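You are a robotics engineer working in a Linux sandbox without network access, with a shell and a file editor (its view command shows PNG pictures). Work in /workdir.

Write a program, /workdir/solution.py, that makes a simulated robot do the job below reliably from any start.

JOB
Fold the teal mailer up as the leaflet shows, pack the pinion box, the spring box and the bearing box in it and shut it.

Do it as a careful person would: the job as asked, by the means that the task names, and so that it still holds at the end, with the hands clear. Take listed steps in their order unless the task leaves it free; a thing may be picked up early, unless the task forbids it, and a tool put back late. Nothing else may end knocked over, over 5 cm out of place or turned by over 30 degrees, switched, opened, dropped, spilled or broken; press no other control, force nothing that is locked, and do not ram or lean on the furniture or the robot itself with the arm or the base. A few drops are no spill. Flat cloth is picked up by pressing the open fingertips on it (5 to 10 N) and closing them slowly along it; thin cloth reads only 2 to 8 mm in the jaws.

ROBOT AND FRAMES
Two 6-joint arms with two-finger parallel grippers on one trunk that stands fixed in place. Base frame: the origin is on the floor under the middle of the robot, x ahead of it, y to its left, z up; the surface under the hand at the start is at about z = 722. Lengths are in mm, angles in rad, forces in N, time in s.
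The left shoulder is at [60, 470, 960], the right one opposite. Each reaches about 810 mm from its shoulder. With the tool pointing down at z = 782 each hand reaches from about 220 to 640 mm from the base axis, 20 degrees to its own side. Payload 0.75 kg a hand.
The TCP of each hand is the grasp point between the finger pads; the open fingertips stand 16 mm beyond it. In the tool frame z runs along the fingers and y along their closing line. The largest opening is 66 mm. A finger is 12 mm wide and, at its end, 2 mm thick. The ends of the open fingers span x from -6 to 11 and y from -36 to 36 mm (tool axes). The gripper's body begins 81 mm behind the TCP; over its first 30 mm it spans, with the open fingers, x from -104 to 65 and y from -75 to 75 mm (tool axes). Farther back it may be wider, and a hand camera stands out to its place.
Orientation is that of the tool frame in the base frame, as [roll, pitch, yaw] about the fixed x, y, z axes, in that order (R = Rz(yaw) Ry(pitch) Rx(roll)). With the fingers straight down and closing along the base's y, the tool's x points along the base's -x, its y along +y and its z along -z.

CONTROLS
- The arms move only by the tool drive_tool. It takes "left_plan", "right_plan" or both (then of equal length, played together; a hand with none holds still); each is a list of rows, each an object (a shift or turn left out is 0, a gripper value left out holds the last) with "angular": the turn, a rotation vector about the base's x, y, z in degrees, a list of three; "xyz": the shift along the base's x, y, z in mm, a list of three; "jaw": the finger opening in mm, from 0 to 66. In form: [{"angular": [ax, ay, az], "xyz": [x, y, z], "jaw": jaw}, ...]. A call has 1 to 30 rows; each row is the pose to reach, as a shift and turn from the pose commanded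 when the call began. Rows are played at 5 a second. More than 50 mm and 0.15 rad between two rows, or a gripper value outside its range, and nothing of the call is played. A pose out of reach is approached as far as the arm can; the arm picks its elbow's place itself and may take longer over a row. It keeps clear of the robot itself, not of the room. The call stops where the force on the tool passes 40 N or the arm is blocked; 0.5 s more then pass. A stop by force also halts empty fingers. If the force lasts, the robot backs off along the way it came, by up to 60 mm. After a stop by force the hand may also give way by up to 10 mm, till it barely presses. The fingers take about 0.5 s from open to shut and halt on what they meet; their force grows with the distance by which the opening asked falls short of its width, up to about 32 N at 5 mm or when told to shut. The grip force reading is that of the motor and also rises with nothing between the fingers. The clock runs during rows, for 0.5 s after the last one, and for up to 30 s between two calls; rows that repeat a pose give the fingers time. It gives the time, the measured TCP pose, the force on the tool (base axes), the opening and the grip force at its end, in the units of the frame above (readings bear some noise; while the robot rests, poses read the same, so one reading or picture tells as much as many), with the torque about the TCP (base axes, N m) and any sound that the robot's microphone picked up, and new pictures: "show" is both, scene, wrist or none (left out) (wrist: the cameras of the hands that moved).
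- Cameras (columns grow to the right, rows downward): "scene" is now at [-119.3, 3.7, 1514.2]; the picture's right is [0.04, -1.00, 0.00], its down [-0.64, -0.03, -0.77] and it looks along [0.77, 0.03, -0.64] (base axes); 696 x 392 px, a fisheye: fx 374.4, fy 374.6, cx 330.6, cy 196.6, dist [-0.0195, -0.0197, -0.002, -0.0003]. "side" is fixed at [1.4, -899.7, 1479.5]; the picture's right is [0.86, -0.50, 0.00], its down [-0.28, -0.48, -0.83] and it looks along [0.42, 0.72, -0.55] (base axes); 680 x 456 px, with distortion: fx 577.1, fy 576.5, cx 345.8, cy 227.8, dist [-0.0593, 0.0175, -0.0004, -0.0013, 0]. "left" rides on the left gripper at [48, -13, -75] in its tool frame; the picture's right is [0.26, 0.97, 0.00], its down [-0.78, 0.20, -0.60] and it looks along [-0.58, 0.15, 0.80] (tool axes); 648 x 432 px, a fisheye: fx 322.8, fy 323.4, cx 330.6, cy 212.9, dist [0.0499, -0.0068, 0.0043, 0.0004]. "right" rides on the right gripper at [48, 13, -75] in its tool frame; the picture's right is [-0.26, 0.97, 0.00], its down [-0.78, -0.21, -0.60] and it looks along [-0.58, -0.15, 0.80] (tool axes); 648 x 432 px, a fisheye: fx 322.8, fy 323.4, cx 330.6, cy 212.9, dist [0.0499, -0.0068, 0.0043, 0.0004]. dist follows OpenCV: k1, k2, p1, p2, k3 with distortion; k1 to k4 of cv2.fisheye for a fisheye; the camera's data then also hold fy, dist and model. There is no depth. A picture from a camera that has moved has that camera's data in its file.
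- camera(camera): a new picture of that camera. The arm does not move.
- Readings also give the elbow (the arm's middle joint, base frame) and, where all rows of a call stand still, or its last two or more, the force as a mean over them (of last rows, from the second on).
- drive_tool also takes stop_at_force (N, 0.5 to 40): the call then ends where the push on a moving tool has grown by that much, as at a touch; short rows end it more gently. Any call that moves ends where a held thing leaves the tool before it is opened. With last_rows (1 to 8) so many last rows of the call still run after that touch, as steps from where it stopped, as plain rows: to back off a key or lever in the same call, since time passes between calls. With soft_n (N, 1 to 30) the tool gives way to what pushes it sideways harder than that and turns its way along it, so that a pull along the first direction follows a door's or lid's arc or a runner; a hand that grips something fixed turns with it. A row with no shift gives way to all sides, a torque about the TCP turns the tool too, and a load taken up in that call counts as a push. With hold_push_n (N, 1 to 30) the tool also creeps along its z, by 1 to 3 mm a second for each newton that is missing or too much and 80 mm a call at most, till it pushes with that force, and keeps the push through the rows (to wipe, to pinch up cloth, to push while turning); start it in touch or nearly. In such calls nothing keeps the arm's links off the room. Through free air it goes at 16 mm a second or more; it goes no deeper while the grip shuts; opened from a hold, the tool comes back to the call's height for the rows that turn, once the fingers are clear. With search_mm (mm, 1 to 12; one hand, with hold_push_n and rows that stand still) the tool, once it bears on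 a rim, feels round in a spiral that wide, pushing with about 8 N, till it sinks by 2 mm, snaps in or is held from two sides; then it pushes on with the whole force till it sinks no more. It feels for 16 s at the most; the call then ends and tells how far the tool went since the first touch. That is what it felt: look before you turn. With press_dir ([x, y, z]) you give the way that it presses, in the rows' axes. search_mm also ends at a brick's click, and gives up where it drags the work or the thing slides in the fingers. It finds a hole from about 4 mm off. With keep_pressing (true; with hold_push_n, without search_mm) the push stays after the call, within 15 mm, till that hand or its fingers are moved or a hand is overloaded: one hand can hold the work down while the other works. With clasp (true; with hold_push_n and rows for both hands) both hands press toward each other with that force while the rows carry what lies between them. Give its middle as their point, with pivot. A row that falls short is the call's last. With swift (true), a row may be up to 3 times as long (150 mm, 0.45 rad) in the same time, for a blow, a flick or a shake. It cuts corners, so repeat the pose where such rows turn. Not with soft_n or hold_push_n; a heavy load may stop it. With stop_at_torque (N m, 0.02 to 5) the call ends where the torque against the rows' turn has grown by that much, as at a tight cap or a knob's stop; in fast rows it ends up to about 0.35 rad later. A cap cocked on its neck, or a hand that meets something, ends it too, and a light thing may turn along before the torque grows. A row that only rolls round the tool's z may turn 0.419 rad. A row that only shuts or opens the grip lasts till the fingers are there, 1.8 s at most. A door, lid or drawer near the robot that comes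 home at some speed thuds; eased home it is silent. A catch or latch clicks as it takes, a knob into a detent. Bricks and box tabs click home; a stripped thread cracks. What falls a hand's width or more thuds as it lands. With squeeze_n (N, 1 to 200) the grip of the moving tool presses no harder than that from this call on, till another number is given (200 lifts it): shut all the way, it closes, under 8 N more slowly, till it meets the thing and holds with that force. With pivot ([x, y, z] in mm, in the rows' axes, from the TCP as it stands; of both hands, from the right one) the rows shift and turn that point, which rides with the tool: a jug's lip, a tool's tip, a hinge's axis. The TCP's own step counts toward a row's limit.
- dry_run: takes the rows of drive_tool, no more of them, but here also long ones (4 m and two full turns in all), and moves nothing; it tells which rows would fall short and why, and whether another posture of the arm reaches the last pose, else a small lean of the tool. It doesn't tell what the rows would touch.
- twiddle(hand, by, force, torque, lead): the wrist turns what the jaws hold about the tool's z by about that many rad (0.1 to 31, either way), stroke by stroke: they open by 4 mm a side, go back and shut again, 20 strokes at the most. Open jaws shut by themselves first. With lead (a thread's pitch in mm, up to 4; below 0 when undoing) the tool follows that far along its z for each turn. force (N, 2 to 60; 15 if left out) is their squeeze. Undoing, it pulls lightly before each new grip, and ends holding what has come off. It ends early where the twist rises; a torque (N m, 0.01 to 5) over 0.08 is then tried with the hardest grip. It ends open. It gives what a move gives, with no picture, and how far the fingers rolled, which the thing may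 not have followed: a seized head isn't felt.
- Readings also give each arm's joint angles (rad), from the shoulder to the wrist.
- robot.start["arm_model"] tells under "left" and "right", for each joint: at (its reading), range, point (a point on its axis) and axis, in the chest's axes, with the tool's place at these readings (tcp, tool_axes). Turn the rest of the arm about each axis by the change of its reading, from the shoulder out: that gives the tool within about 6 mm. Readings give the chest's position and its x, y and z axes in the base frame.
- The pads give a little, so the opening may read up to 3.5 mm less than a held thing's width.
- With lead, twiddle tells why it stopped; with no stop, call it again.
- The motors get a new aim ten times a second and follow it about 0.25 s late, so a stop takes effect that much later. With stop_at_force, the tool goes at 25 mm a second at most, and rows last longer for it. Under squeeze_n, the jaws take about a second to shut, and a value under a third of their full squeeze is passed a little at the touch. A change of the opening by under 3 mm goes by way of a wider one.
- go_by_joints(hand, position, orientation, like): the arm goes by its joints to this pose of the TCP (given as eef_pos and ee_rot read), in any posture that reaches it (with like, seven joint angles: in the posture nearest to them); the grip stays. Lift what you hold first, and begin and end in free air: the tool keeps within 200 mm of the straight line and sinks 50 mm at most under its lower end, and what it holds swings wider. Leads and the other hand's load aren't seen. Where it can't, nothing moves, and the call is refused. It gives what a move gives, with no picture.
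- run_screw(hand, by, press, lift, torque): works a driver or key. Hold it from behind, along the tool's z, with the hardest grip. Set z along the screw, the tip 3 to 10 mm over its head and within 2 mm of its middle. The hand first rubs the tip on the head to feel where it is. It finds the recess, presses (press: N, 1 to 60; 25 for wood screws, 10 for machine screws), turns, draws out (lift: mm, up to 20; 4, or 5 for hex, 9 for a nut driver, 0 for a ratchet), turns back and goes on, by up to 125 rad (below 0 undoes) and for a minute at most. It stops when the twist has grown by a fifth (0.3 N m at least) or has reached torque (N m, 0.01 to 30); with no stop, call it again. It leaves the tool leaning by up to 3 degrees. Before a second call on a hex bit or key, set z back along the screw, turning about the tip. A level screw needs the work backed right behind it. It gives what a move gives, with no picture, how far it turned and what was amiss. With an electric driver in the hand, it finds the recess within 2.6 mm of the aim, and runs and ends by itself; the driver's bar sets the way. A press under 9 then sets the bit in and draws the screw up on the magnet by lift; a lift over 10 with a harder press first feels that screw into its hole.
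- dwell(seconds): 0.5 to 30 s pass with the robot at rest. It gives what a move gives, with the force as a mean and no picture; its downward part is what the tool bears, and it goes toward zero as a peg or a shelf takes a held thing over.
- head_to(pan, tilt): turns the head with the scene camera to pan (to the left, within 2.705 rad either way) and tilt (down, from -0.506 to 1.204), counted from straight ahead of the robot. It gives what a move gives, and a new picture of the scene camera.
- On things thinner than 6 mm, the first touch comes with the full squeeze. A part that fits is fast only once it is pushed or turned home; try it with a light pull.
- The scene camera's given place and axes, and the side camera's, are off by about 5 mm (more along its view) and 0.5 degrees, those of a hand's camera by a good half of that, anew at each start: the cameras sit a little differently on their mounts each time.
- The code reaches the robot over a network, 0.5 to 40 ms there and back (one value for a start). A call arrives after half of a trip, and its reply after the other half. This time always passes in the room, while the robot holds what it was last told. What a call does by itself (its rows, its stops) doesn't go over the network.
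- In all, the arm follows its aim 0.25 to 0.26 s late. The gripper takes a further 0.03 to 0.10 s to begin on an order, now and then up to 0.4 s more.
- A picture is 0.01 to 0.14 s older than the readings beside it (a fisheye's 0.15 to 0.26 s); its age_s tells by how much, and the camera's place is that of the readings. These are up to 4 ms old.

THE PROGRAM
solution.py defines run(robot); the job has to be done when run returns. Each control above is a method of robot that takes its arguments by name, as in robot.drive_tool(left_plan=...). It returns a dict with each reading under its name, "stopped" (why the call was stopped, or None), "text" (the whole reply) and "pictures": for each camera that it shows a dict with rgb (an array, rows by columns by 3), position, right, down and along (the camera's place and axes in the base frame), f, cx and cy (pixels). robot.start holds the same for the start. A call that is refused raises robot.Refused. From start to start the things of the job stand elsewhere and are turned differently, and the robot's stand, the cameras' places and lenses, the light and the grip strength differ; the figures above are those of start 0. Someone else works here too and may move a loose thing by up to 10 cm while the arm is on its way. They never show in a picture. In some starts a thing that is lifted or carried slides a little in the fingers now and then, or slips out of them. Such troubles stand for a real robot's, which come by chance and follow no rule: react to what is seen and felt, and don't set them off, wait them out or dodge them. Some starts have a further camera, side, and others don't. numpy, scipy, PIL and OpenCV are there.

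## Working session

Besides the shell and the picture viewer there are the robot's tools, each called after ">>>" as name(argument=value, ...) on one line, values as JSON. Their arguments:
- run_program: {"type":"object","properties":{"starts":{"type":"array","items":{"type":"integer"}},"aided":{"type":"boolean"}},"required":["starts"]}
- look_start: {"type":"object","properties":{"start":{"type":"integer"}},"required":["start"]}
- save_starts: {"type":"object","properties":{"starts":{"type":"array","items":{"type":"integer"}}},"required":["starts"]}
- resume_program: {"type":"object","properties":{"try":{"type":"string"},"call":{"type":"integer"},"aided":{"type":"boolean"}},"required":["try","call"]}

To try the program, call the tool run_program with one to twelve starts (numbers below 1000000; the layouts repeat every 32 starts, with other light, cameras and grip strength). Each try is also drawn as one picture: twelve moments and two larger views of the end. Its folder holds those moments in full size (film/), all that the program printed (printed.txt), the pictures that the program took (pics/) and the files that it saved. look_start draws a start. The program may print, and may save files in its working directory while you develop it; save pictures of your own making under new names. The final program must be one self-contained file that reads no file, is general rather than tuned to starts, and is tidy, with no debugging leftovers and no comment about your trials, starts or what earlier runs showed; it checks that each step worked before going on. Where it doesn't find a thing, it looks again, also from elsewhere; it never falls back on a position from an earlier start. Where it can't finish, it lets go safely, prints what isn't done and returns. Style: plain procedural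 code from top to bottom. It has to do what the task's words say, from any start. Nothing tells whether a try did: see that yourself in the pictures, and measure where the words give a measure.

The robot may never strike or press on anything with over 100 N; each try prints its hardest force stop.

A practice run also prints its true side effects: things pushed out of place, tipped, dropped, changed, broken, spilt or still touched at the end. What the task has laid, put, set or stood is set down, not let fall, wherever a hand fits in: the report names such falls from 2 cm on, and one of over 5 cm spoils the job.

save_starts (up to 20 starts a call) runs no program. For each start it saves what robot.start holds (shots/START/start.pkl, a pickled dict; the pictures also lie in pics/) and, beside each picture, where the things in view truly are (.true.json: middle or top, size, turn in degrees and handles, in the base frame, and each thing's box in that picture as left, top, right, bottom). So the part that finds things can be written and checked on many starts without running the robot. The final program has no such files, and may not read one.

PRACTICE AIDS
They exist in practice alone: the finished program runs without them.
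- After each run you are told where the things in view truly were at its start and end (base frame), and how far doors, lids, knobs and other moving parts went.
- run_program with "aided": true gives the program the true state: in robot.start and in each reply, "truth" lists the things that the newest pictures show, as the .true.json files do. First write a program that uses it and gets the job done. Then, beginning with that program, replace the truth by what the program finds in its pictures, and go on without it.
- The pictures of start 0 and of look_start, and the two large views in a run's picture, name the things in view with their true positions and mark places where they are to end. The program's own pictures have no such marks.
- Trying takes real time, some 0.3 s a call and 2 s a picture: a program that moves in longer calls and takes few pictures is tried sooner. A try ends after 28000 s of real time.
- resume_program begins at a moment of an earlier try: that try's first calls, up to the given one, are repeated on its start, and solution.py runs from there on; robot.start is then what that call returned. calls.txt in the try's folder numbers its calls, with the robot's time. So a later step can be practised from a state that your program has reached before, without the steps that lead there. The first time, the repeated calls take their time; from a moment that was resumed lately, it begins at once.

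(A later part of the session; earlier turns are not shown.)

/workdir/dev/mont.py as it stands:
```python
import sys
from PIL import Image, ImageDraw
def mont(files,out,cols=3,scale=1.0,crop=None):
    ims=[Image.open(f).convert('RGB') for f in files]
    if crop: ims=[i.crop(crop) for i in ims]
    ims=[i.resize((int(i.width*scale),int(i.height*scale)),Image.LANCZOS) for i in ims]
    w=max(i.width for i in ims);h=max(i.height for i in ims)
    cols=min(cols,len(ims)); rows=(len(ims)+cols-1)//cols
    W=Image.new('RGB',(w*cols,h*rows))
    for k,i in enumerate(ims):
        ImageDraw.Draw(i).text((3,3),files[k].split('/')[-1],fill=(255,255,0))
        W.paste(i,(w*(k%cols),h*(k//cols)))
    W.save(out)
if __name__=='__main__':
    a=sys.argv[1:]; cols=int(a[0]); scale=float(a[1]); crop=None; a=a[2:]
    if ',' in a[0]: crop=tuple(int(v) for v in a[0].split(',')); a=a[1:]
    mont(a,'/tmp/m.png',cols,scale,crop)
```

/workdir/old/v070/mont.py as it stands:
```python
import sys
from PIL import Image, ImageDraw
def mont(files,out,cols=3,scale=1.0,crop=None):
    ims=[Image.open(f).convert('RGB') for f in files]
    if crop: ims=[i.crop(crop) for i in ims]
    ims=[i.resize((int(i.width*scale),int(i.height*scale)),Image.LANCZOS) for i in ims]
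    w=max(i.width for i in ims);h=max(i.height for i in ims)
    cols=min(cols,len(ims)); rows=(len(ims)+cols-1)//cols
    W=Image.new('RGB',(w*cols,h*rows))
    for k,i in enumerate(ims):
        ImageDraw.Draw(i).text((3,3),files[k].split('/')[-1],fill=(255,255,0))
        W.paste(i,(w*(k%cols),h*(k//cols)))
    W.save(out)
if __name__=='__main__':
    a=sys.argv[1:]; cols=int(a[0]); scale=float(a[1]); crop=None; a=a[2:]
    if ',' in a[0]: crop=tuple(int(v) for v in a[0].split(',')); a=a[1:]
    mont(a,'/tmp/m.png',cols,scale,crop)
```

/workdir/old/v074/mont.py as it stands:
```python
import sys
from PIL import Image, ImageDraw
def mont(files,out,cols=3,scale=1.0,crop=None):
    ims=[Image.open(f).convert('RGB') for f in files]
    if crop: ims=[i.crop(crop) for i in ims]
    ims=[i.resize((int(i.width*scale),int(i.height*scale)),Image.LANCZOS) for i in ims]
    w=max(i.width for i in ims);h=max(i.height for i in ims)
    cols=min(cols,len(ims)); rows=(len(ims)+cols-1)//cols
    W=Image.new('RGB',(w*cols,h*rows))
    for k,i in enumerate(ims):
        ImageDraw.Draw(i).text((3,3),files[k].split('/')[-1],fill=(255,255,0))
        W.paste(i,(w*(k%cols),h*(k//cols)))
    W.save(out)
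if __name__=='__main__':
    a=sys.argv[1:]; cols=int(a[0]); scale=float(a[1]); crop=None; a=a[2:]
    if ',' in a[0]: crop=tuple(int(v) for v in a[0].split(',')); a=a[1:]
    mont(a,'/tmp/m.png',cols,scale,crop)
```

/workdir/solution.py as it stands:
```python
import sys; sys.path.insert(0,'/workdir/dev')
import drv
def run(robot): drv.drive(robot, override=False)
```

```bash
cd /workdir; python3 dev/build.py; cp solution.py old/built_075.py; head -60 solution.py; cat dev/core.py | sed -n 1,231p
```

```text
1419 lines
"""Folds the teal mailer, packs the three boxes in it and shuts it.

The arms and cameras are first calibrated on the flat blank. A hinged model of the mailer is then fitted to the
pictures after every fold, and a fold is repeated till it has held. One hand holds the mailer down while the other
overfolds each panel, so that it springs back to the square.
"""
import cv2
import numpy as np
from scipy.spatial.transform import Rotation

# ---------------------------------------------------------------- arm model
HANDS = ("left", "right")
SHOULDER = {"left": np.array([60.0, 470, 960]), "right": np.array([60.0, -470, 960])}
SIGNS = {"left": np.array([-1.0, 1, 1, -1, 1, -1]), "right": np.ones(6)}
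LOW = np.array([-3.05, -1.81, 0.04, -3.05, -1.83, -3.05])
HIGH = np.array([3.05, 1.22, 3.10, 3.05, 2.19, 3.05])
FLANGE = np.array([[0.0, 0, 1], [0, 1, 0], [-1, 0, 0]])
DOWN = np.diag([-1.0, 1, -1])
LAG = np.array([4.5, 12.5, 7.0, 2.5, 2.5, 6.0]) * 1e-3      # rad that friction holds a joint back
GIVE = np.array([5.0, 4.3, 4.0, 15.0, 5.0, 50.0]) * 1e-6    # rad per N mm
rad = np.radians
ARM = {}
HEARD = []


def rot_x(a):
    c, s = np.cos(a), np.sin(a)
    return np.array([[1, 0, 0], [0, c, -s], [0, s, c]])


def rot_y(a):
    c, s = np.cos(a), np.sin(a)
    return np.array([[c, 0, s], [0, 1, 0], [-s, 0, c]])


def rot_z(a):
    c, s = np.cos(a), np.sin(a)
    return np.array([[c, -s, 0], [s, c, 0], [0, 0, 1]])


def rotvec(R):
    return Rotation.from_matrix(R).as_rotvec()


def rotmat(w):
    return Rotation.from_rotvec(w).as_matrix()


def orient(heading, tilt, spin=0):
    """Tool axes: fingers tilted from the vertical toward a heading, then spun about themselves (degrees)."""
    return rot_z(rad(heading)) @ rot_y(-rad(tilt)) @ DOWN @ rot_z(rad(spin))


def chain(hand, q):
    """TCP, tool axes, joint axes and points on these axes."""
    q = q * SIGNS[hand]
    R1 = rot_z(q[0])
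    R2 = R1 @ rot_y(q[1])
    elbow = SHOULDER[hand] + R2 @ [60, 0, 300]
    R3 = R2 @ rot_y(q[2] - np.pi / 2)
import numpy as np
from scipy.spatial.transform import Rotation

# ---------------------------------------------------------------- arm model
HANDS = ("left", "right")
SHOULDER = {"left": np.array([60.0, 470, 960]), "right": np.array([60.0, -470, 960])}
SIGNS = {"left": np.array([-1.0, 1, 1, -1, 1, -1]), "right": np.ones(6)}
LOW = np.array([-3.05, -1.81, 0.04, -3.05, -1.83, -3.05])
HIGH = np.array([3.05, 1.22, 3.10, 3.05, 2.19, 3.05])
FLANGE = np.array([[0.0, 0, 1], [0, 1, 0], [-1, 0, 0]])
DOWN = np.diag([-1.0, 1, -1])
LAG = np.array([4.5, 12.5, 7.0, 2.5, 2.5, 6.0]) * 1e-3      # rad that friction holds a joint back
GIVE = np.array([5.0, 4.3, 4.0, 15.0, 5.0, 50.0]) * 1e-6    # rad per N mm
rad = np.radians
ARM = {}
HEARD = []


def rot_x(a):
    c, s = np.cos(a), np.sin(a)
    return np.array([[1, 0, 0], [0, c, -s], [0, s, c]])


def rot_y(a):
    c, s = np.cos(a), np.sin(a)
    return np.array([[c, 0, s], [0, 1, 0], [-s, 0, c]])


def rot_z(a):
    c, s = np.cos(a), np.sin(a)
    return np.array([[c, -s, 0], [s, c, 0], [0, 0, 1]])


def rotvec(R):
    return Rotation.from_matrix(R).as_rotvec()


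def rotmat(w):
    return Rotation.from_rotvec(w).as_matrix()


def orient(heading, tilt, spin=0):
    """Tool axes: fingers tilted from the vertical toward a heading, then spun about themselves (degrees)."""
    return rot_z(rad(heading)) @ rot_y(-rad(tilt)) @ DOWN @ rot_z(rad(spin))


def chain(hand, q):
    """TCP, tool axes, joint axes and points on these axes."""
    q = q * SIGNS[hand]
    R1 = rot_z(q[0])
    R2 = R1 @ rot_y(q[1])
    elbow = SHOULDER[hand] + R2 @ [60, 0, 300]
    R3 = R2 @ rot_y(q[2] - np.pi / 2)
    wrist = elbow + 300 * R3[:, 0]
    R4 = R3 @ rot_x(q[3])
    R5 = R4 @ rot_y(q[4])
    axes = np.array([R1[:, 2], R1[:, 1], R1[:, 1], R3[:, 0], R4[:, 1], R5[:, 0]]) * SIGNS[hand][:, None]
    points = np.array([SHOULDER[hand], SHOULDER[hand], elbow, wrist, wrist, wrist])
    return wrist + 199.7 * R5[:, 0], R5 @ rot_x(q[5]) @ FLANGE, axes, points


def solve(hand, P, R, like=None):
    """Joint angles for a pose (the wrist posture nearest to like), or None beyond the arm's length."""
    w = P - 199.7 * R[:, 2] - SHOULDER[hand]
    flat, dist, upper = np.hypot(w[0], w[1]), np.linalg.norm(w), np.hypot(60, 300)
    if dist > upper + 299.5:
        return None
    lean = np.arctan2(flat, w[2]) - np.arccos((upper ** 2 + dist ** 2 - 300 ** 2) / (2 * upper * dist))
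    bend = np.pi - np.arccos((upper ** 2 + 300 ** 2 - dist ** 2) / (600 * upper))
    q1, q2, q3 = np.arctan2(w[1], w[0]), lean - np.arctan2(60, 300), bend + np.arctan2(60, 300)
    M = (rot_z(q1) @ rot_y(q2 + q3 - np.pi / 2)).T @ R @ FLANGE.T
    q4, q5, q6 = np.arctan2(M[1, 0], -M[2, 0]), np.arccos(np.clip(M[0, 0], -1, 1)), np.arctan2(M[0, 1], M[0, 2])
    both = [np.array([q1, q2, q3, q4, q5, q6]) * SIGNS[hand],
            np.array([q1, q2, q3, q4 - np.copysign(np.pi, q4), -q5, q6 - np.copysign(np.pi, q6)]) * SIGNS[hand]]
    if like is None:
        return both[0] if abs(q4) < 2.6 else both[1]
    return min(both, key=lambda q: np.abs(q - like).sum())


def sag(hand, q):
    """How far each joint hangs off its command under the arm's weight."""
    P, R, axes, points = chain(hand, q)
    load = lambda at: np.cross(at - points, [0, 0, -1e-6]).__mul__(axes).sum(1)
    return (load(points[2]) * [0, 49, 0, 0, 0, 0] + load(points[3]) * [0, -17, 45, 0, 0, 0]
            + load(P) * [0, 35, -4, 51, 17, 0] + (load(P - 100 * R[:, 0]) - load(P)) * [0, 0, 0, -22, -18, 39])


# ---------------------------------------------------------------- moving
class Trouble(Exception):
    """The job cannot go on as planned."""


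def read_pose(reply, hand):
    return np.array(reply[hand + "_eef_pos"]), Rotation.from_euler("xyz", reply[hand + "_ee_rot"]).as_matrix()


def take_readings(reply):
    HEARD.extend(line for line in reply["text"].split("\n") if line.startswith("heard"))
    for hand, arm in ARM.items():
        joints = np.delete(np.array(reply[hand + "_joint angles"]), 2)
        arm["pose"] = read_pose(reply, hand)
        fine = solve(hand, *arm["pose"], like=joints)
        arm["read"] = fine if fine is not None and np.abs(fine - joints).max() < 0.02 else joints
        arm["force"] = np.array(reply.get(hand + "_mean force", reply[hand + "_ft_force"]))
        arm["width"] = reply[hand + "_gripper_width"]


def begin(robot):
    for hand in HANDS:
        ARM[hand] = dict(offset=np.zeros(6), mount=np.zeros(6), sense=np.zeros(6), bias=np.zeros(6),
                         lag=LAG.copy(), push=np.zeros(3), jaw=66.0)
    take_readings(robot.start)
    for hand, arm in ARM.items():
        arm["goal"] = arm["read"].copy()
        arm["command"] = (chain(hand, arm["read"] - sag(hand, arm["read"]))[0], DOWN)


def hand_pose(hand, key="read"):
    """Where the hand truly is (or, with key "goal", where it was last sent)."""
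    return chain(hand, ARM[hand][key] + ARM[hand]["offset"])[:2]


def joints_for(hand, P, R, like=None):
    q = solve(hand, P, R, like)
    if q is None or (q - ARM[hand]["offset"] < LOW + 0.03).any() or (q - ARM[hand]["offset"] > HIGH - 0.03).any():
        raise Trouble("the %s hand cannot reach %s" % (hand, np.round(P)))
    return q - ARM[hand]["offset"]


def stations(hand, way, step):
    """Cuts a way of (TCP, axes, jaw, push, free) into rows of (joints, jaw, push); free legs go by the joints."""
    arm = ARM[hand]
    q, jaw, push, rows = arm["goal"], arm["jaw"], arm["push"], []
    for P1, R1, jaw1, push1, free in way:
        P0, R0 = chain(hand, q + arm["offset"])[:2]
        q0, jaw0, push0 = q, jaw, push
        P1, R1 = P0 if P1 is None else P1, R0 if R1 is None else R1
        jaw, push = jaw if jaw1 is None else jaw1, np.zeros(3) if push1 is None else np.array(push1, float)
        turn = rotvec(R1 @ R0.T)
        count = max(np.linalg.norm(P1 - P0) / step, np.linalg.norm(turn) / min(0.11, step / 100), 1)
        if free:
            q1 = joints_for(hand, P1, R1)
            count = max(count, np.abs(q1 - q0).max() / 0.12)
        count = int(np.ceil(count - 1e-6))
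        for t in np.arange(1, count + 1) / count:
            q = q0 + (q1 - q0) * t if free else joints_for(hand, P0 + (P1 - P0) * t, rotmat(turn * t) @ R0, q)
            rows.append((q, jaw0 + (jaw - jaw0) * t, push0 + (push - push0) * t))
    return rows


def aims(hand, rows):
    """Commanded poses that make the soft arm pass through these rows, no step larger than is allowed."""
    arm = ARM[hand]
    last, sense, pose, out = arm["goal"], arm["sense"], arm["command"], []
    for q, jaw, push in rows:
        sense = np.clip(sense + (q - last) / 0.002, -1, 1)
        P, R, axes, points = chain(hand, q)
        torque = np.cross(axes, P + 16 * R[:, 2] - points) @ push
        P, R = chain(hand, q - sag(hand, q) + arm["lag"] * sense + GIVE * torque)[:2]
        P, R = P + arm["bias"][:3], rotmat(arm["bias"][3:]) @ R
        turn = rotvec(R @ pose[1].T)
        count = int(max(np.linalg.norm(P - pose[0]) / 48, np.linalg.norm(turn) / 0.145, np.abs(q - last).max() / 0.2)) + 1
        for t in np.arange(1, count + 1) / count:
            out.append(dict(command=(pose[0] + (P - pose[0]) * t, rotmat(turn * t) @ pose[1]),
                            goal=last + (q - last) * t, sense=sense, jaw=jaw, push=push))
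        last, pose = q, (P, R)
    return out


def play(robot, rows, **options):
    """Plays rows of both hands together. A stopped call makes the measured pose the new starting point."""
    for hand, arm in ARM.items():
        if arm.pop("slack", False) and hand not in rows:
            rows = {**rows, hand: [(arm["goal"], arm["jaw"], arm["push"])]}
    plans = {hand: aims(hand, r) for hand, r in rows.items()}
    total = max(len(p) for p in plans.values())
    for first in range(0, total, 30):
        last, call, ends = min(first + 30, total), {}, {}
        for hand, plan in plans.items():
            P0, R0 = ARM[hand]["command"]
            part = [plan[min(i, len(plan) - 1)] for i in range(first, last)]
            call[hand + "_plan"] = [dict(xyz=(a["command"][0] - P0).tolist(), jaw=float(np.clip(a["jaw"], 0, 66)),
                                         angular=np.degrees(rotvec(a["command"][1] @ R0.T)).tolist()) for a in part]
            ends[hand] = part[-1]
        reply = robot.drive_tool(**call, **options)
        for hand, end in ends.items():
            ARM[hand].update(end)
        take_readings(reply)
        if reply["stopped"] or "out of reach" in reply["text"]:
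            for hand, arm in ARM.items():
                held = chain(hand, arm["read"] - sag(hand, arm["read"]))[:2]
                if hand in plans:
                    arm.update(command=held, goal=arm["read"], sense=np.zeros(6), push=np.zeros(3), bias=np.zeros(6))
                elif reply["stopped"]:
                    arm.update(command=held, bias=np.zeros(6), slack=True)
            if "left the tool" in str(reply["stopped"]):
                done = first + int(reply["stopped"].split("row ")[1].split()[0])
                rest = {hand: [(a["goal"], a["jaw"], a["push"]) for a in plan[min(done, len(plan) - 1):]]
                        for hand, plan in plans.items()}
                return play(robot, rest, **options)
            raise Trouble(reply["stopped"] or [l for l in reply["text"].split("\n") if "out of reach" in l][0])
    return reply


def move(robot, step=20, left=None, right=None, **options):
    ways = {hand: way for hand, way in zip(HANDS, (left, right)) if way}
    return play(robot, {hand: stations(hand, way, step) for hand, way in ways.items()}, **options)


def trim(robot, hands, tolerance=1.2):
    """In free air: corrects what is left between the goal and the readings.
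    A big joint's miss is laid partly to its friction and partly to a bias of the command."""
    for share, slack in ((0.9, 1), (0.5, 1), (0.5, 1.2), (0.5, 1.4), (0.5, 1.6), (0.5, 1.8)):
        rows = {}
        for hand in hands:
            arm = ARM[hand]
            (P0, R0), (P1, R1, axes, points) = arm["pose"], chain(hand, arm["goal"])
            miss = np.r_[P1 - P0, rotvec(R1 @ R0.T)]
            if np.linalg.norm(miss * [1, 1, 1, 30, 30, 30]) > tolerance * slack:
                joints, sense = (arm["goal"] - arm["read"])[:3], arm["sense"][:3]
                off = np.abs(joints) > 0.0013
                sliding = off & (np.abs(sense) > 0.9)
                arm["lag"][:3] = np.clip(arm["lag"][:3] + (1 - share) * joints * sense * sliding, 0.6 * LAG[:3], 1.4 * LAG[:3])
                miss -= (joints * (1 - share * sliding)) @ np.c_[np.cross(axes, P1 - points), axes][:3]
                limit = np.array([30, 30, 30, 0.1, 0.1, 0.1])
                arm["bias"] = np.clip(arm["bias"] + miss, -limit, limit)
                arm["sense"] = np.r_[np.where(off, np.sign(joints), sense), arm["sense"][3:]]
                rows[hand] = [(arm["goal"], arm["jaw"], arm["push"])]
        if not rows:
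            break
        play(robot, rows)
```

>>> run_program(starts=[23,25])

```text
start 23: the program ran to its end; ended at 1001 s after 568 calls; force stops 0; side effects: none; picture: runs/075_start23/film.png
truly, at the start (base frame, mm): teal mailer middle [300.0, 138.0, 723.0], turned -119.0 degrees; pinion box middle [368.0, -125.0, 734.0], turned -83.0 degrees; teal mailer inside top [304.0, 136.0, 725.0], turned -119.0 degrees; spring box middle [448.0, -115.0, 734.0], turned -83.0 degrees; bearing box middle [525.0, -106.0, 734.0], turned -83.0 degrees; teal mailer left back ear middle [420.0, 189.0, 723.0], turned to 0.0 degrees (shut 90.0, open 0.0); teal mailer back wall middle [372.0, 98.0, 723.0], turned to -0.0 degrees (shut 90.0, open 0.0); teal mailer left outer wall middle [355.0, 238.0, 723.0], turned to -0.0 degrees (shut 90.0, open 0.0); order tray middle [448.0, -115.0, 728.0], turned -83.0 degrees; teal mailer left lid wing middle [488.0, 142.0, 723.0], turned to 0.0 degrees (shut 90.0, open 0.0); teal mailer lid middle [443.0, 60.0, 723.0], turned to -0.0 degrees (shut 90.0, open 0.0); teal mailer left wall top middle [371.0, 267.0, 723.0], turned to -0.0 degrees (shut 90.0, open 0.0); teal mailer left inner wall middle [387.0, 296.0, 723.0], turned to -0.0 degrees (shut 90.0, open 0.0); teal mailer right lid wing middle [397.0, -23.0, 723.0], turned to 0.0 degrees (shut 90.0, open 0.0); teal mailer left front ear middle [279.0, 266.0, 723.0], turned to -0.0 degrees (shut 90.0, open 0.0); teal mailer right back ear middle [321.0, 9.0, 723.0], turned to 0.0 degrees (shut 90.0, open 0.0)
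truly, at the end (base frame, mm): teal mailer middle [383.0, 102.0, 723.0], turned -88.0 degrees; pinion box middle [389.0, 102.0, 733.0], turned -178.0 degrees; teal mailer inside top [387.0, 102.0, 725.0], turned -88.0 degrees; spring box middle [385.0, 102.0, 749.0], turned -178.0 degrees; bearing box middle [386.0, 103.0, 765.0], turned -178.0 degrees; teal mailer left wall top middle [381.0, 182.0, 784.0], turned to 93.8 degrees (shut 90.0, open 0.0); green club t-shirt middle [367.0, -343.0, 748.0], its own corners (two of the hem, then the upper outer ends) [[474.0, -395.0, 724.0], [379.0, -300.0, 724.0], [376.0, -331.0, 728.0], [411.0, -432.0, 723.0]], the middle of its top edge [301.0, -328.0, 726.0], 22% lying open; teal mailer left outer wall middle [381.0, 185.0, 754.0], turned to 89.6 degrees (shut 90.0, open 0.0); teal mailer left lid wing middle [383.0, 172.0, 760.0], turned to 94.0 degrees (shut 90.0, open 0.0); teal mailer left front ear middle [352.0, 181.0, 753.0], turned to 89.4 degrees (shut 90.0, open 0.0); teal mailer left inner wall middle [381.0, 178.0, 754.0], turned to 85.5 degrees (shut 90.0, open 0.0); teal mailer left back ear middle [409.0, 183.0, 752.0], turned to 89.5 degrees (shut 90.0, open 0.0); teal mailer lid middle [384.0, 102.0, 782.0], turned to 91.4 degrees (shut 90.0, open 0.0); teal mailer tuck flap middle [335.0, 100.0, 753.0], turned to 88.2 degrees (shut 90.0, open 0.0); teal mailer front wall middle [331.0, 100.0, 754.0], turned to 89.1 degrees (shut 90.0, open 0.0); teal mailer back wall middle [434.0, 103.0, 754.0], turned to 91.0 degrees (shut 90.0, open 0.0)
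truly, parts that move: teal mailer left back ear turns from 90 (shut) to 0 (open) degrees: 0 at the start, -62.5 to 147.5 on the way, 89.5 at the end; teal mailer back wall turns from 90 (shut) to 0 (open) degrees: -0 at the start, -0.1 to 157.7 on the way, 91 at the end; teal mailer left outer wall turns from 90 (shut) to 0 (open) degrees: -0 at the start, -0.2 to 90.9 on the way, 89.6 at the end; teal mailer left lid wing turns from 90 (shut) to 0 (open) degrees: 0 at the start, 0 to 160.3 on the way, 94 at the end; teal mailer lid turns from 90 (shut) to 0 (open) degrees: -0 at the start, -21.4 to 91.7 on the way, 91.4 at the end; teal mailer left wall top turns from 90 (shut) to 0 (open) degrees: -0 at the start, -0.1 to 98.7 on the way, 93.8 at the end; teal mailer left inner wall turns from 90 (shut) to 0 (open) degrees: -0 at the start, -0 to 110.6 on the way, 85.5 at the end; teal mailer right lid wing turns from 90 (shut) to 0 (open) degrees: 0 at the start, -23.7 to 160.2 on the way, 93.9 at the end
The mailer is folded, packed and shut.

start 25: the program ran to its end; ended at 988 s after 543 calls; force stops 0; side effects: none; picture: runs/075_start25/film.png
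truly, at the start (base frame, mm): teal mailer middle [399.0, 196.0, 723.0], turned -96.0 degrees; pinion box middle [271.0, -113.0, 734.0], turned -87.0 degrees; teal mailer inside top [403.0, 196.0, 725.0], turned -96.0 degrees; spring box middle [351.0, -110.0, 734.0], turned -87.0 degrees; bearing box middle [429.0, -106.0, 734.0], turned -87.0 degrees; order tray middle [351.0, -110.0, 728.0], turned -87.0 degrees; teal mailer right inner wall middle [380.0, 16.0, 723.0], turned to -0.0 degrees (shut 90.0, open 0.0); teal mailer right wall top middle [384.0, 49.0, 723.0], turned to -0.0 degrees (shut 90.0, open 0.0); teal mailer right front ear middle [308.0, 103.0, 723.0], turned to -0.0 degrees (shut 90.0, open 0.0); teal mailer left outer wall middle [411.0, 310.0, 723.0], turned to -0.0 degrees (shut 90.0, open 0.0); teal mailer right outer wall middle [387.0, 83.0, 723.0], turned to -0.0 degrees (shut 90.0, open 0.0); teal mailer left wall top middle [414.0, 343.0, 723.0], turned to -0.0 degrees (shut 90.0, open 0.0); teal mailer left front ear middle [330.0, 307.0, 723.0], turned to -0.0 degrees (shut 90.0, open 0.0); teal mailer left back ear middle [490.0, 290.0, 723.0], turned to 0.0 degrees (shut 90.0, open 0.0); teal mailer front wall middle [318.0, 205.0, 723.0], turned to 0.0 degrees (shut 90.0, open 0.0); teal mailer left inner wall middle [418.0, 376.0, 723.0], turned to -0.0 degrees (shut 90.0, open 0.0)
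truly, at the end (base frame, mm): teal mailer middle [388.0, 97.0, 723.0], turned -90.0 degrees; pinion box middle [394.0, 96.0, 733.0], turned 179.0 degrees; teal mailer inside top [392.0, 97.0, 725.0], turned -90.0 degrees; spring box middle [396.0, 96.0, 749.0], turned 178.0 degrees; bearing box middle [390.0, 99.0, 765.0], turned -179.0 degrees; teal mailer left lid wing middle [384.0, 166.0, 795.0], turned to 96.6 degrees (shut 90.0, open 0.0); teal mailer left wall top middle [388.0, 177.0, 784.0], turned to 92.8 degrees (shut 90.0, open 0.0); teal mailer tuck flap middle [329.0, 97.0, 839.0], turned to 40.0 degrees (shut 90.0, open 0.0); green club t-shirt middle [367.0, -294.0, 748.0], its own corners (two of the hem, then the upper outer ends) [[473.0, -345.0, 724.0], [379.0, -250.0, 724.0], [376.0, -281.0, 728.0], [411.0, -383.0, 723.0]], the middle of its top edge [301.0, -278.0, 726.0], 22% lying open; teal mailer left outer wall middle [388.0, 180.0, 754.0], turned to 89.6 degrees (shut 90.0, open 0.0); teal mailer left front ear middle [359.0, 177.0, 752.0], turned to 89.5 degrees (shut 90.0, open 0.0); teal mailer left inner wall middle [388.0, 173.0, 755.0], turned to 86.5 degrees (shut 90.0, open 0.0); teal mailer lid middle [397.0, 97.0, 813.0], turned to 53.9 degrees (shut 90.0, open 0.0); teal mailer left back ear middle [416.0, 177.0, 752.0], turned to 89.5 degrees (shut 90.0, open 0.0); order tray middle [350.0, -110.0, 728.0], turned -87.0 degrees; teal mailer front wall middle [337.0, 97.0, 754.0], turned to 91.2 degrees (shut 90.0, open 0.0)
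truly, parts that move: teal mailer right inner wall turns from 90 (shut) to 0 (open) degrees: -0 at the start, -0.1 to 111 on the way, 85 at the end; teal mailer right wall top turns from 90 (shut) to 0 (open) degrees: -0 at the start, -0.2 to 98.8 on the way, 94.3 at the end; teal mailer right front ear turns from 90 (shut) to 0 (open) degrees: -0 at the start, -60.3 to 157.6 on the way, 89.6 at the end; teal mailer left outer wall turns from 90 (shut) to 0 (open) degrees: -0 at the start, -0.2 to 90.6 on the way, 89.6 at the end; teal mailer right outer wall turns from 90 (shut) to 0 (open) degrees: -0 at the start, -0.4 to 90.4 on the way, 89.6 at the end; teal mailer left wall top turns from 90 (shut) to 0 (open) degrees: -0 at the start, -0 to 94.5 on the way, 92.8 at the end; teal mailer left front ear turns from 90 (shut) to 0 (open) degrees: -0 at the start, -60.3 to 150.7 on the way, 89.5 at the end; teal mailer left back ear turns from 90 (shut) to 0 (open) degrees: 0 at the start, -62.2 to 148.6 on the way, 89.5 at the end
The mailer is folded, packed and shut.
```

```bash
cd /workdir; ls runs/075_start25 runs/075_start25/pics | tail -30; cat runs/075_start25/printed.txt; tail -50 runs/075_start25/calls.txt | cut -c1-220
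```

```text
505_right.json
505_right.png
516_scene.json
516_scene.png
517_right.json
517_right.png
524_scene.json
524_scene.png
525_right.json
525_right.png
530_scene.json
530_scene.png
531_left.json
531_left.png
540_scene.json
540_scene.png
541_left.json
541_left.png
544_scene.json
544_scene.png
545_left.json
545_left.png
551_scene.json
551_scene.png
552_left.json
552_left.png
570_scene.json
570_scene.png
571_left.json
571_left.png
The mailer is folded, packed and shut.
494 878.1 s drive_tool
495 879.6 s drive_tool
496 883.0 s drive_tool
497 884.0 s dwell
498 884.0 s camera
499 884.1 s camera
500 885.4 s drive_tool
501 886.1 s drive_tool
502 890.1 s drive_tool
503 891.2 s drive_tool
504 901.7 s dwell
505 905.6 s drive_tool
506 909.5 s drive_tool
507 910.5 s dwell
508 910.5 s camera
509 910.6 s camera
510 913.1 s drive_tool
511 914.1 s dwell
512 914.1 s camera
513 914.2 s camera
514 916.0 s drive_tool
515 917.3 s drive_tool
516 921.2 s drive_tool
517 924.2 s drive_tool
518 925.2 s dwell
519 925.2 s camera
520 925.3 s camera
521 928.9 s drive_tool
522 929.6 s drive_tool
523 930.3 s drive_tool
524 933.8 s drive_tool
525 934.9 s drive_tool
526 936.0 s drive_tool
527 936.9 s drive_tool
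528 938.4 s drive_tool
529 939.3 s drive_tool
530 940.7 s drive_tool
531 941.6 s drive_tool
532 943.1 s drive_tool
533 943.9 s drive_tool
534 964.4 s dwell
535 966.9 s drive_tool
536 969.4 s drive_tool
537 970.4 s dwell
538 970.5 s camera
539 970.5 s camera
540 973.8 s drive_tool
541 976.3 s drive_tool
542 982.9 s drive_tool
543 988.2 s drive_tool
```

View /workdir/runs/075_start25/film.png

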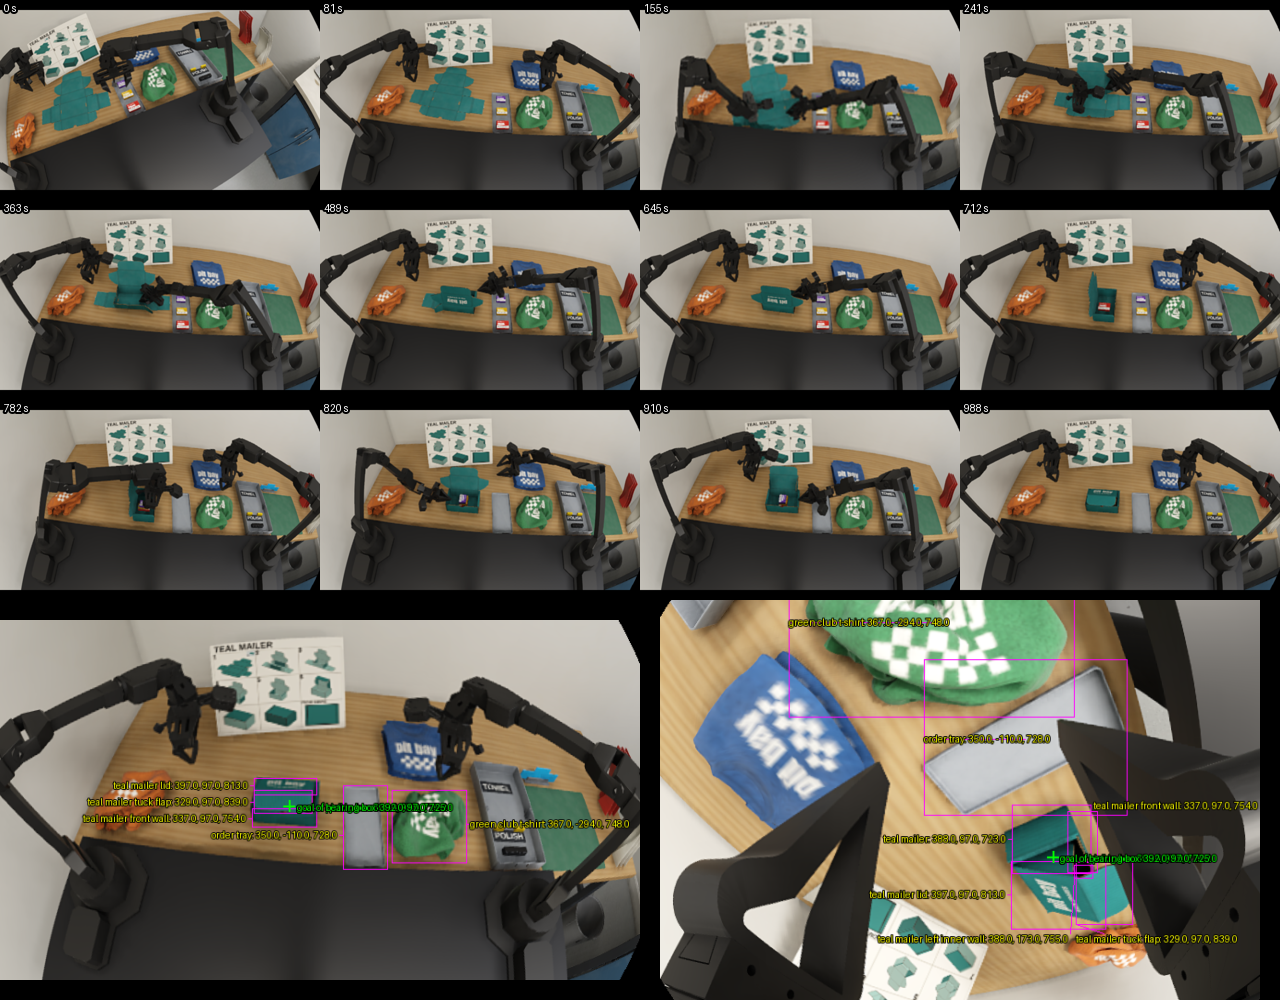

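```bash
cd /workdir; P=runs/075_start25/pics; python3 dev/mont.py 2 1.0 $P/551_scene.png $P/552_left.png $P/570_scene.png $P/571_left.png; cat dev/see.py
```

```text
from model import *
import cv2

TABLE = 722.0
TIP = np.array([2.0, 0, 16])
BOX = {"angles": {name: 0.0 for name in HINGES}}
HEAD = {"shift": np.zeros(6)}
EAR = [(54.3, 80), (110.3, 80), (109, 103.5), (95, 129), (54.3, 129)]
OUTLINES = {"base": [(-51.5, -83), (51.5, -83), (51.5, 83), (-51.5, 83)],
            "front": [(-112.5, -82), (-51.5, -82), (-51.5, 82), (-112.5, 82), (-112.5, 10), (-108.3, 8.7), (-103, 0), (-108.3, -8.7), (-112.5, -10)],
            "back": [(51.5, -82), (112.5, -82), (112.5, 82), (51.5, 82)],
            "lid": [(112.5, -74), (212, -74), (212, 74), (112.5, 74)],
            "tuck": [(212, -68.5), (246, -68.5), (260.5, -62.5), (266.5, -48), (266.5, 48), (260.5, 62.5), (246, 68.5), (212, 68.5)]}
for side, s in SIDES.items():
    for part, corners in (("back ear", EAR), ("front ear", [(-x, y) for x, y in EAR[::-1]]),
                          ("wing", [(114.5, 74), (204.5, 74), (187, 125.5), (157, 125.5), (145, 117.5), (130, 104.5), (119, 90), (114.5, 77)]),
                          ("outer", [(-52.8, 83.3), (52.8, 83.3), (52.8, 144.5), (-52.8, 144.5)]),
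                          ("top", [(-52.8, 144.5), (52.8, 144.5), (52.8, 151.5), (-52.8, 151.5)]),
                          ("inner", [(-49.3, 151.5), (49.3, 151.5), (46, 211), (-46, 211)])):
        OUTLINES[side + " " + part] = [(x, s * y) for x, y in corners[::s]]
PANELS = list(OUTLINES)


def lineage(name):
    return [name] + (lineage(HINGES[name][0]) if name in HINGES else [])


def chart_blank():
    """A map of the flat blank by panel, and points along the panels' edges."""
    chart, points = np.full((600, 600), 255, np.uint8), []
    for index, name in enumerate(PANELS):
        cv2.fillPoly(chart, [np.int32((np.array(OUTLINES[name]) + 300) * 16)], index, shift=4)
    for index, name in enumerate(PANELS):
        corners = np.array(OUTLINES[name], float)
        for a, b in zip(corners, np.roll(corners, -1, 0)):
            length = np.linalg.norm(b - a)
            out = np.array([b[1] - a[1], a[0] - b[0]]) / length
            for p in (a + (b - a) * t / length for t in np.arange(2.5, length - 2.4, 4)):
                beyond = chart[tuple(np.int32(np.round(p + 2 * out + 300))[::-1])]
                hinged = beyond < 255 and (lineage(name)[1:2] == [PANELS[beyond]] or lineage(PANELS[beyond])[1:2] == [name])
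                if abs(p[0]) > 13 or abs(p[1]) < 200:
                    points.append([*p, *out, index, not hinged])
    return chart, np.array(points)


CHART, EDGES = chart_blank()
CARRIES = {hinge: np.array([hinge in lineage(name) for name in PANELS]) for hinge in HINGES}


def set_frame(at, yaw):
    BOX.update(at=np.array([at[0], at[1], TABLE], float), yaw=float(yaw), axes=rot_z(rad(yaw)))


def placed_panels():
    frames = [panel_frame(name, BOX["angles"]) for name in PANELS]
    return np.array([BOX["axes"] @ R for R, _ in frames]), np.array([BOX["at"] + BOX["axes"] @ t for _, t in frames])


# ---------------------------------------------------------------- pictures
def layers(rgb):
    """The smoothed colours; where the robot hides the view; and votes for (teal) and against the mailer."""
    colour = cv2.GaussianBlur(rgb.astype(np.float32), (0, 0), 0.8)
    dark = (colour.max(-1) < 95) & (np.ptp(colour, axis=-1) < 0.25 * colour.max(-1) + 6)
    hidden = dark & (cv2.dilate(cv2.erode(np.uint8(dark), np.ones((5, 5))), np.ones((9, 9))) > 0)
    votes = np.where(hidden, 0, np.where(teal_of(colour) > 0.2, 1, -1))
    return dict(colour=colour, hidden=np.float32(hidden), votes=np.float32(votes))


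def view_of(name, picture):
    """A picture with its camera's place; a hand's camera is tied to that hand's joints."""
    left, _, right = np.linalg.svd(np.column_stack([picture[k] for k in ("right", "down", "along")]))
    view = dict(picture, name=name, at=np.array(picture["position"], float), axes=left @ right, wobble=np.zeros(6),
                **layers(picture["rgb"]))
    if name in ARM:
        P, R = ARM[name]["pose"]
        view.update(joints=ARM[name]["read"], at=R.T @ (view["at"] - P), axes=R.T @ view["axes"])
    return view


def camera_pose(view):
    at, axes = view["at"], view["axes"]
    if view["name"] in ARM:
        arm = ARM[view["name"]]
        P, R = chain(view["name"], view["joints"] + arm["offset"])[:2]
        turn = R @ rotmat(arm["mount"][3:])
        at, axes = P + R @ TIP + turn @ (at + arm["mount"][:3] - TIP), turn @ axes
    else:
        at, axes = at + HEAD["shift"][:3], rotmat(HEAD["shift"][3:]) @ axes
    return at + view["wobble"][:3], rotmat(view["wobble"][3:]) @ axes


def project(view, points, pose=None):
    at, axes = pose or camera_pose(view)
    p = (points - at) @ axes
    flat = np.hypot(p[..., 0], p[..., 1]) + 1e-9
    angle = np.arctan2(flat, p[..., 2])
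    bent = angle * np.polyval([*view["dist"][::-1], 1], np.minimum(angle, 1.4) ** 2) / flat
    return np.stack([view["cx"] + view["f"] * bent * p[..., 0], view["cy"] + view["fy"] * bent * p[..., 1]], -1)


def sample(view, pixels, layer="colour"):
    return cv2.remap(view[layer], pixels.astype(np.float32), None, cv2.INTER_LINEAR)


def teal_of(colour):
    """Near 0.6 on the mailer, below 0 on wood and on the card's cut edges."""
    return (np.minimum(colour[..., 1], 1.1 * colour[..., 2]) - colour[..., 0]) / (colour.max(-1) + 20)


def first_hit(eye, points, turns, shifts):
    """How far along the rays from the eye to the points they first meet the mailer (1 at the point)."""
    origin, ray = np.einsum("pji,pj->pi", turns, eye - shifts), np.einsum("pji,nj->pni", turns, points - eye)
    share = (1.5 - origin[:, 2:]) / np.where(np.abs(ray[..., 2]) < 1e-6, 1e-6, ray[..., 2])
    cell = np.clip(origin[:, None, :2] + share[..., None] * ray[..., :2] + 300.5, 0, 599).astype(int)
    inside = (CHART[cell[..., 1], cell[..., 0]] == np.arange(len(PANELS))[:, None]) & (share > 0)
    return np.where(inside, share, np.inf)


def visible_edges(view, wanted=None):
    """The points where teal should end in this picture: outlines, and cut edges that show their brown core."""
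    (eye, axes), (turns, shifts) = camera_pose(view), placed_panels()
    edges = EDGES if wanted is None else EDGES[wanted[EDGES[:, 4].astype(int)]]
    panel, rows = edges[:, 4].astype(int), np.arange(len(edges))
    R, t = turns[panel], shifts[panel]
    facing = np.einsum("ni,ni->n", R[:, :, 2], eye - t) > 1.5
    points = np.einsum("nij,nj->ni", R, np.c_[edges[:, :2], 3.0 * facing]) + t
    out = np.einsum("nij,nj->ni", R[:, :, :2], edges[:, 2:4])
    distance = np.linalg.norm(eye - points, axis=1)
    toward = (eye - points) / distance[:, None]
    across = np.cross(np.cross(R[:, :, 2], out), toward)
    across *= (np.sign((across * out).sum(1)) / np.maximum(np.linalg.norm(across, axis=1), 1e-6))[:, None]
    hits = first_hit(eye, points - 1.0 * out, turns, shifts)
    hits[panel, rows] = np.inf
    clear = hits.min(0) > 1 - 3 / distance
    outline = np.isinf(first_hit(eye, points + across * (2 + distance / 150)[:, None], turns, shifts).min(0))
    core = (edges[:, 5] > 0) & ((out * toward).sum(1) * 3 * view["f"] / distance > 2)
    broad = (across * out).sum(1) * 40 * view["f"] / distance > 4
    pixels = project(view, points, (eye, axes))
    keep = clear & broad & (outline | core) & (pixels > 4).all(1) & (pixels < np.array(view["rgb"].shape[1::-1]) - 5).all(1)
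    points, pixels, across, along = points[keep], pixels[keep], across[keep], np.cross(R[:, :, 2], out)[keep]
    slopes = np.stack([project(view, points + step, (eye, axes)) - pixels for step in np.eye(3) * 0.1], -1) / 0.1
    tangent = np.einsum("nij,nj->ni", slopes, along)
    normal = tangent[:, ::-1] * [1, -1] / np.linalg.norm(tangent, axis=1)[:, None]
    gain = np.einsum("ni,nij->nj", normal, slopes)
    sign = np.sign((gain * across).sum(1))[:, None]
    return points, panel[keep], pixels, normal * sign, gain * sign


def find_edges(view, pixels, normal, reach):
    """Looks along each normal, reach pixels either way: the offset of the edge, and 1 if found, -1 if not, 0 if hidden."""
    half = int(reach.max() * 2) + 1
    steps = np.arange(-half - 5, half + 6) / 2
    line = pixels[:, None] + normal[:, None] * steps[:, None]
    colour, hidden, offsets = sample(view, line), sample(view, line, "hidden") > 0.5, steps[5:-5]
    teal, level = teal_of(colour), colour @ np.float32([-1, 0.5, 0.5])
    drop = (level[:, :-4] - level[:, 4:])[:, 3:-3]
    outer = np.minimum(teal[:, 8:-2], teal[:, 10:])
    valid = ((teal[:, :-10] > 0.2) & (outer < np.minimum(0.2, teal[:, :-10] - 0.25)) & ~hidden[:, 10:] & (drop > 8)
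             & (np.abs(offsets) <= reach[:, None]) & (drop >= (level[:, :-4] - level[:, 4:])[:, 2:-4]) & (drop > (level[:, :-4] - level[:, 4:])[:, 4:-2]))
    best = np.where(valid, np.sqrt(np.abs(drop)) * (1 - 0.6 * np.abs(offsets) / reach[:, None]), 0).argmax(1)
    rows = np.arange(len(best))
    a, b, c = [(level[:, :-4] - level[:, 4:])[rows, best + k] for k in (2, 3, 4)]
    offset = offsets[best] + 0.25 * (a - c) / np.minimum(a - 2 * b + c, -1e-3)
    covered = hidden[:, half + 5 - 4] | hidden[:, half + 5 + 5]
    return offset, np.where(valid.any(1), 1, np.where(covered, 0, -1))


def twists_of(view, key):
    """For each number of a parameter, how it moves the mailer as this camera sees it (shift, turn about the origin)."""
    spin = lambda axes, at: np.c_[np.cross(at, axes), axes]
    rigid = lambda axes, at: -np.r_[np.c_[axes, 0 * axes], spin(axes, at)]
    eye = camera_pose(view)[0]
    if key == "place":
        return np.r_[np.eye(6)[:2], spin(Z[None], BOX["at"]) * rad(1)]
    if key in HINGES:
        parent, out, distance = HINGES[key]
        R, t = panel_frame(parent, BOX["angles"])
        return spin((BOX["axes"] @ R @ np.cross(out, Z))[None], BOX["at"] + BOX["axes"] @ (R @ (out * distance + 1.5 * Z) + t)) * rad(1)
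    if key == id(view) or key == view["name"] == "scene":
        return rigid(np.eye(3), eye)
    if key in ((view["name"], "offset"), (view["name"], "mount")):
        P, R, axes, points = chain(view["name"], view["joints"] + ARM[view["name"]]["offset"])
        return rigid(R.T, P + R @ TIP) if key[1] == "mount" else -spin(axes, points)


def adjust(views, key, change):
    if key == "place":
        set_frame(BOX["at"][:2] + change[:2], BOX["yaw"] + change[2])
    elif key in HINGES:
        BOX["angles"][key] += change[0]
    elif key == "scene":
        HEAD["shift"] = HEAD["shift"] + change
    elif isinstance(key, tuple):
        ARM[key[0]][key[1]] = ARM[key[0]][key[1]] + change
    else:
        next(view for view in views if id(view) == key)["wobble"] += change


def fit(views, spreads, reaches=(10, 6, 4, 2.5, 2), wanted=None):
    """Moves the parameters (key: how far each may well be off) till the model's edges lie on those seen.
    Gives for each panel how many of its edge points were found and how many were missed."""
    spreads = {**spreads, **{id(view): [0.6] * 3 + [0.0015] * 3 for view in views}}
    prior = 1 / np.concatenate([np.ravel(s) for s in spreads.values()]) ** 2
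    ends, total = np.cumsum([np.size(s) for s in spreads.values()]), np.zeros(len(prior))
    for reach in reaches:
        blocks = []
        for view in views:
            points, panel, pixels, normal, gain = visible_edges(view, wanted)
            if not len(points):
                continue
            scale = np.linalg.norm(gain, axis=1)
            offset, state = find_edges(view, pixels, normal, np.clip(reach * scale, 1.5, 45))
            lever, columns = np.c_[gain, np.cross(points, gain)], []
            for key, spread in spreads.items():
                twists = twists_of(view, key)
                column = np.zeros((len(points), np.size(spread))) if twists is None else lever @ twists.T
                columns.append(column * CARRIES[key][panel, None] if key in HINGES else column)
            blocks.append((np.hstack(columns), offset, state, np.hypot(0.5, 0.5 * scale), np.hypot(0.6, 0.3 * reach * scale), panel))
        if not blocks:
            return np.zeros((2, len(PANELS)))
        slopes, offset, state, noise, limit, panel = [np.concatenate(part) for part in zip(*blocks)]
        change = np.zeros(len(prior))
        for widen in (3, 2, 1.4, 1, 1, 1):
            weight = (state > 0) / (1 + ((offset - slopes @ change) / (widen * limit)) ** 2) ** 2 / (2 * noise) ** 2
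            change = np.linalg.solve((slopes.T * weight) @ slopes + np.diag(prior), (slopes.T * weight) @ offset - prior * total)
        total += change
        for key, part in zip(spreads, np.split(change, ends[:-1])):
            adjust(views, key, part)
    found = (state > 0) & (np.abs(offset - slopes @ change) < 2.2 * noise)
    return np.array([np.bincount(panel[chosen], minlength=len(PANELS)) for chosen in (found, ~found & (state != 0))])


def from_above(view, height, middle, size, cell, layer="colour"):
    """The picture laid on a level plane: columns along x, rows along y."""
    steps = (np.arange(size) - size // 2) * cell
    x, y = np.meshgrid(middle[0] + steps, middle[1] + steps)
    return sample(view, project(view, np.stack([x, y, np.full_like(x, height)], -1)), layer)


def search_mailer(view, yaws, cell=4.0):
    """Slides the model's shadow, as cast from the camera, over the teal in the picture."""
    middle, eye = np.array([420.0, 120.0]), camera_pose(view)[0]
    votes = from_above(view, TABLE, middle, 261, cell, "votes") - 0.2 * from_above(view, TABLE, middle, 261, cell, "hidden")
    for _ in range(2):
        at, results = BOX["at"][:2], []
        for yaw in yaws:
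            set_frame(at, yaw)
            shadow = np.zeros((171, 171), np.uint8)
            for name, R, t in zip(PANELS, *placed_panels()):
                ray = np.c_[OUTLINES[name], np.full(len(OUTLINES[name]), 1.5)] @ R.T + t - eye
                corners = eye[:2] + ray[:, :2] * (TABLE - eye[2]) / ray[:, 2:]
                cv2.fillPoly(shadow, [np.int32(((corners - at) / cell + 85) * 16)], 1, shift=4)
            _, score, _, spot = cv2.minMaxLoc(cv2.matchTemplate(votes, shadow.astype(np.float32), cv2.TM_CCORR))
            results.append((score, score / shadow.sum(), yaw, spot))
        _, share, yaw, spot = max(results)
        set_frame(middle + (np.array(spot) + 85 - 130) * cell, yaw)
        yaws = yaw + np.arange(-4, 5, 2)
    return share


def find_fingers(views):
    """How far a hand's camera sits off its given place, from the outline of the open fingertips in its pictures."""
    view, pose = dict(views[0], colour=np.mean([v["colour"].max(-1) for v in views], 0)), (views[0]["at"], views[0]["axes"])
    ends = [(x, s * 33, 16.5, 0, 0, 1) for s in (1, -1) for x in np.linspace(0.3, 6.3, 8)]
    flanks = [(-1.7 - 0.26 * d, s * (33 + 0.06 * d), 16 - d, -1, 0, 0.26) for s in (1, -1) for d in np.linspace(2, 26, 8)]
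    points, out = np.split(np.array(ends + flanks), 2, axis=1)
    pixels = project(view, points, pose)
    normal = (project(view, points + 0.1 * np.cross(out, Y), pose) - pixels)[:, ::-1] * [1, -1]
    normal *= (np.sign(((project(view, points + 0.1 * out, pose) - pixels) * normal).sum(1)) / np.linalg.norm(normal, axis=1))[:, None]
    shift, grid = np.zeros(3), np.mgrid[-7:8, -7:8, -7:8].reshape(3, -1).T
    for step, width in ((1.7, 3), (0.5, 1.5), (0.12, 1.2)):
        trials = shift + grid * step
        pixels = project(view, points - trials[:, None], pose)
        contrast = sample(view, pixels + width * normal) - sample(view, pixels - width * normal)
        shift = trials[np.sqrt(np.maximum(contrast, 0)).mean(1).argmax()]
    return shift
```

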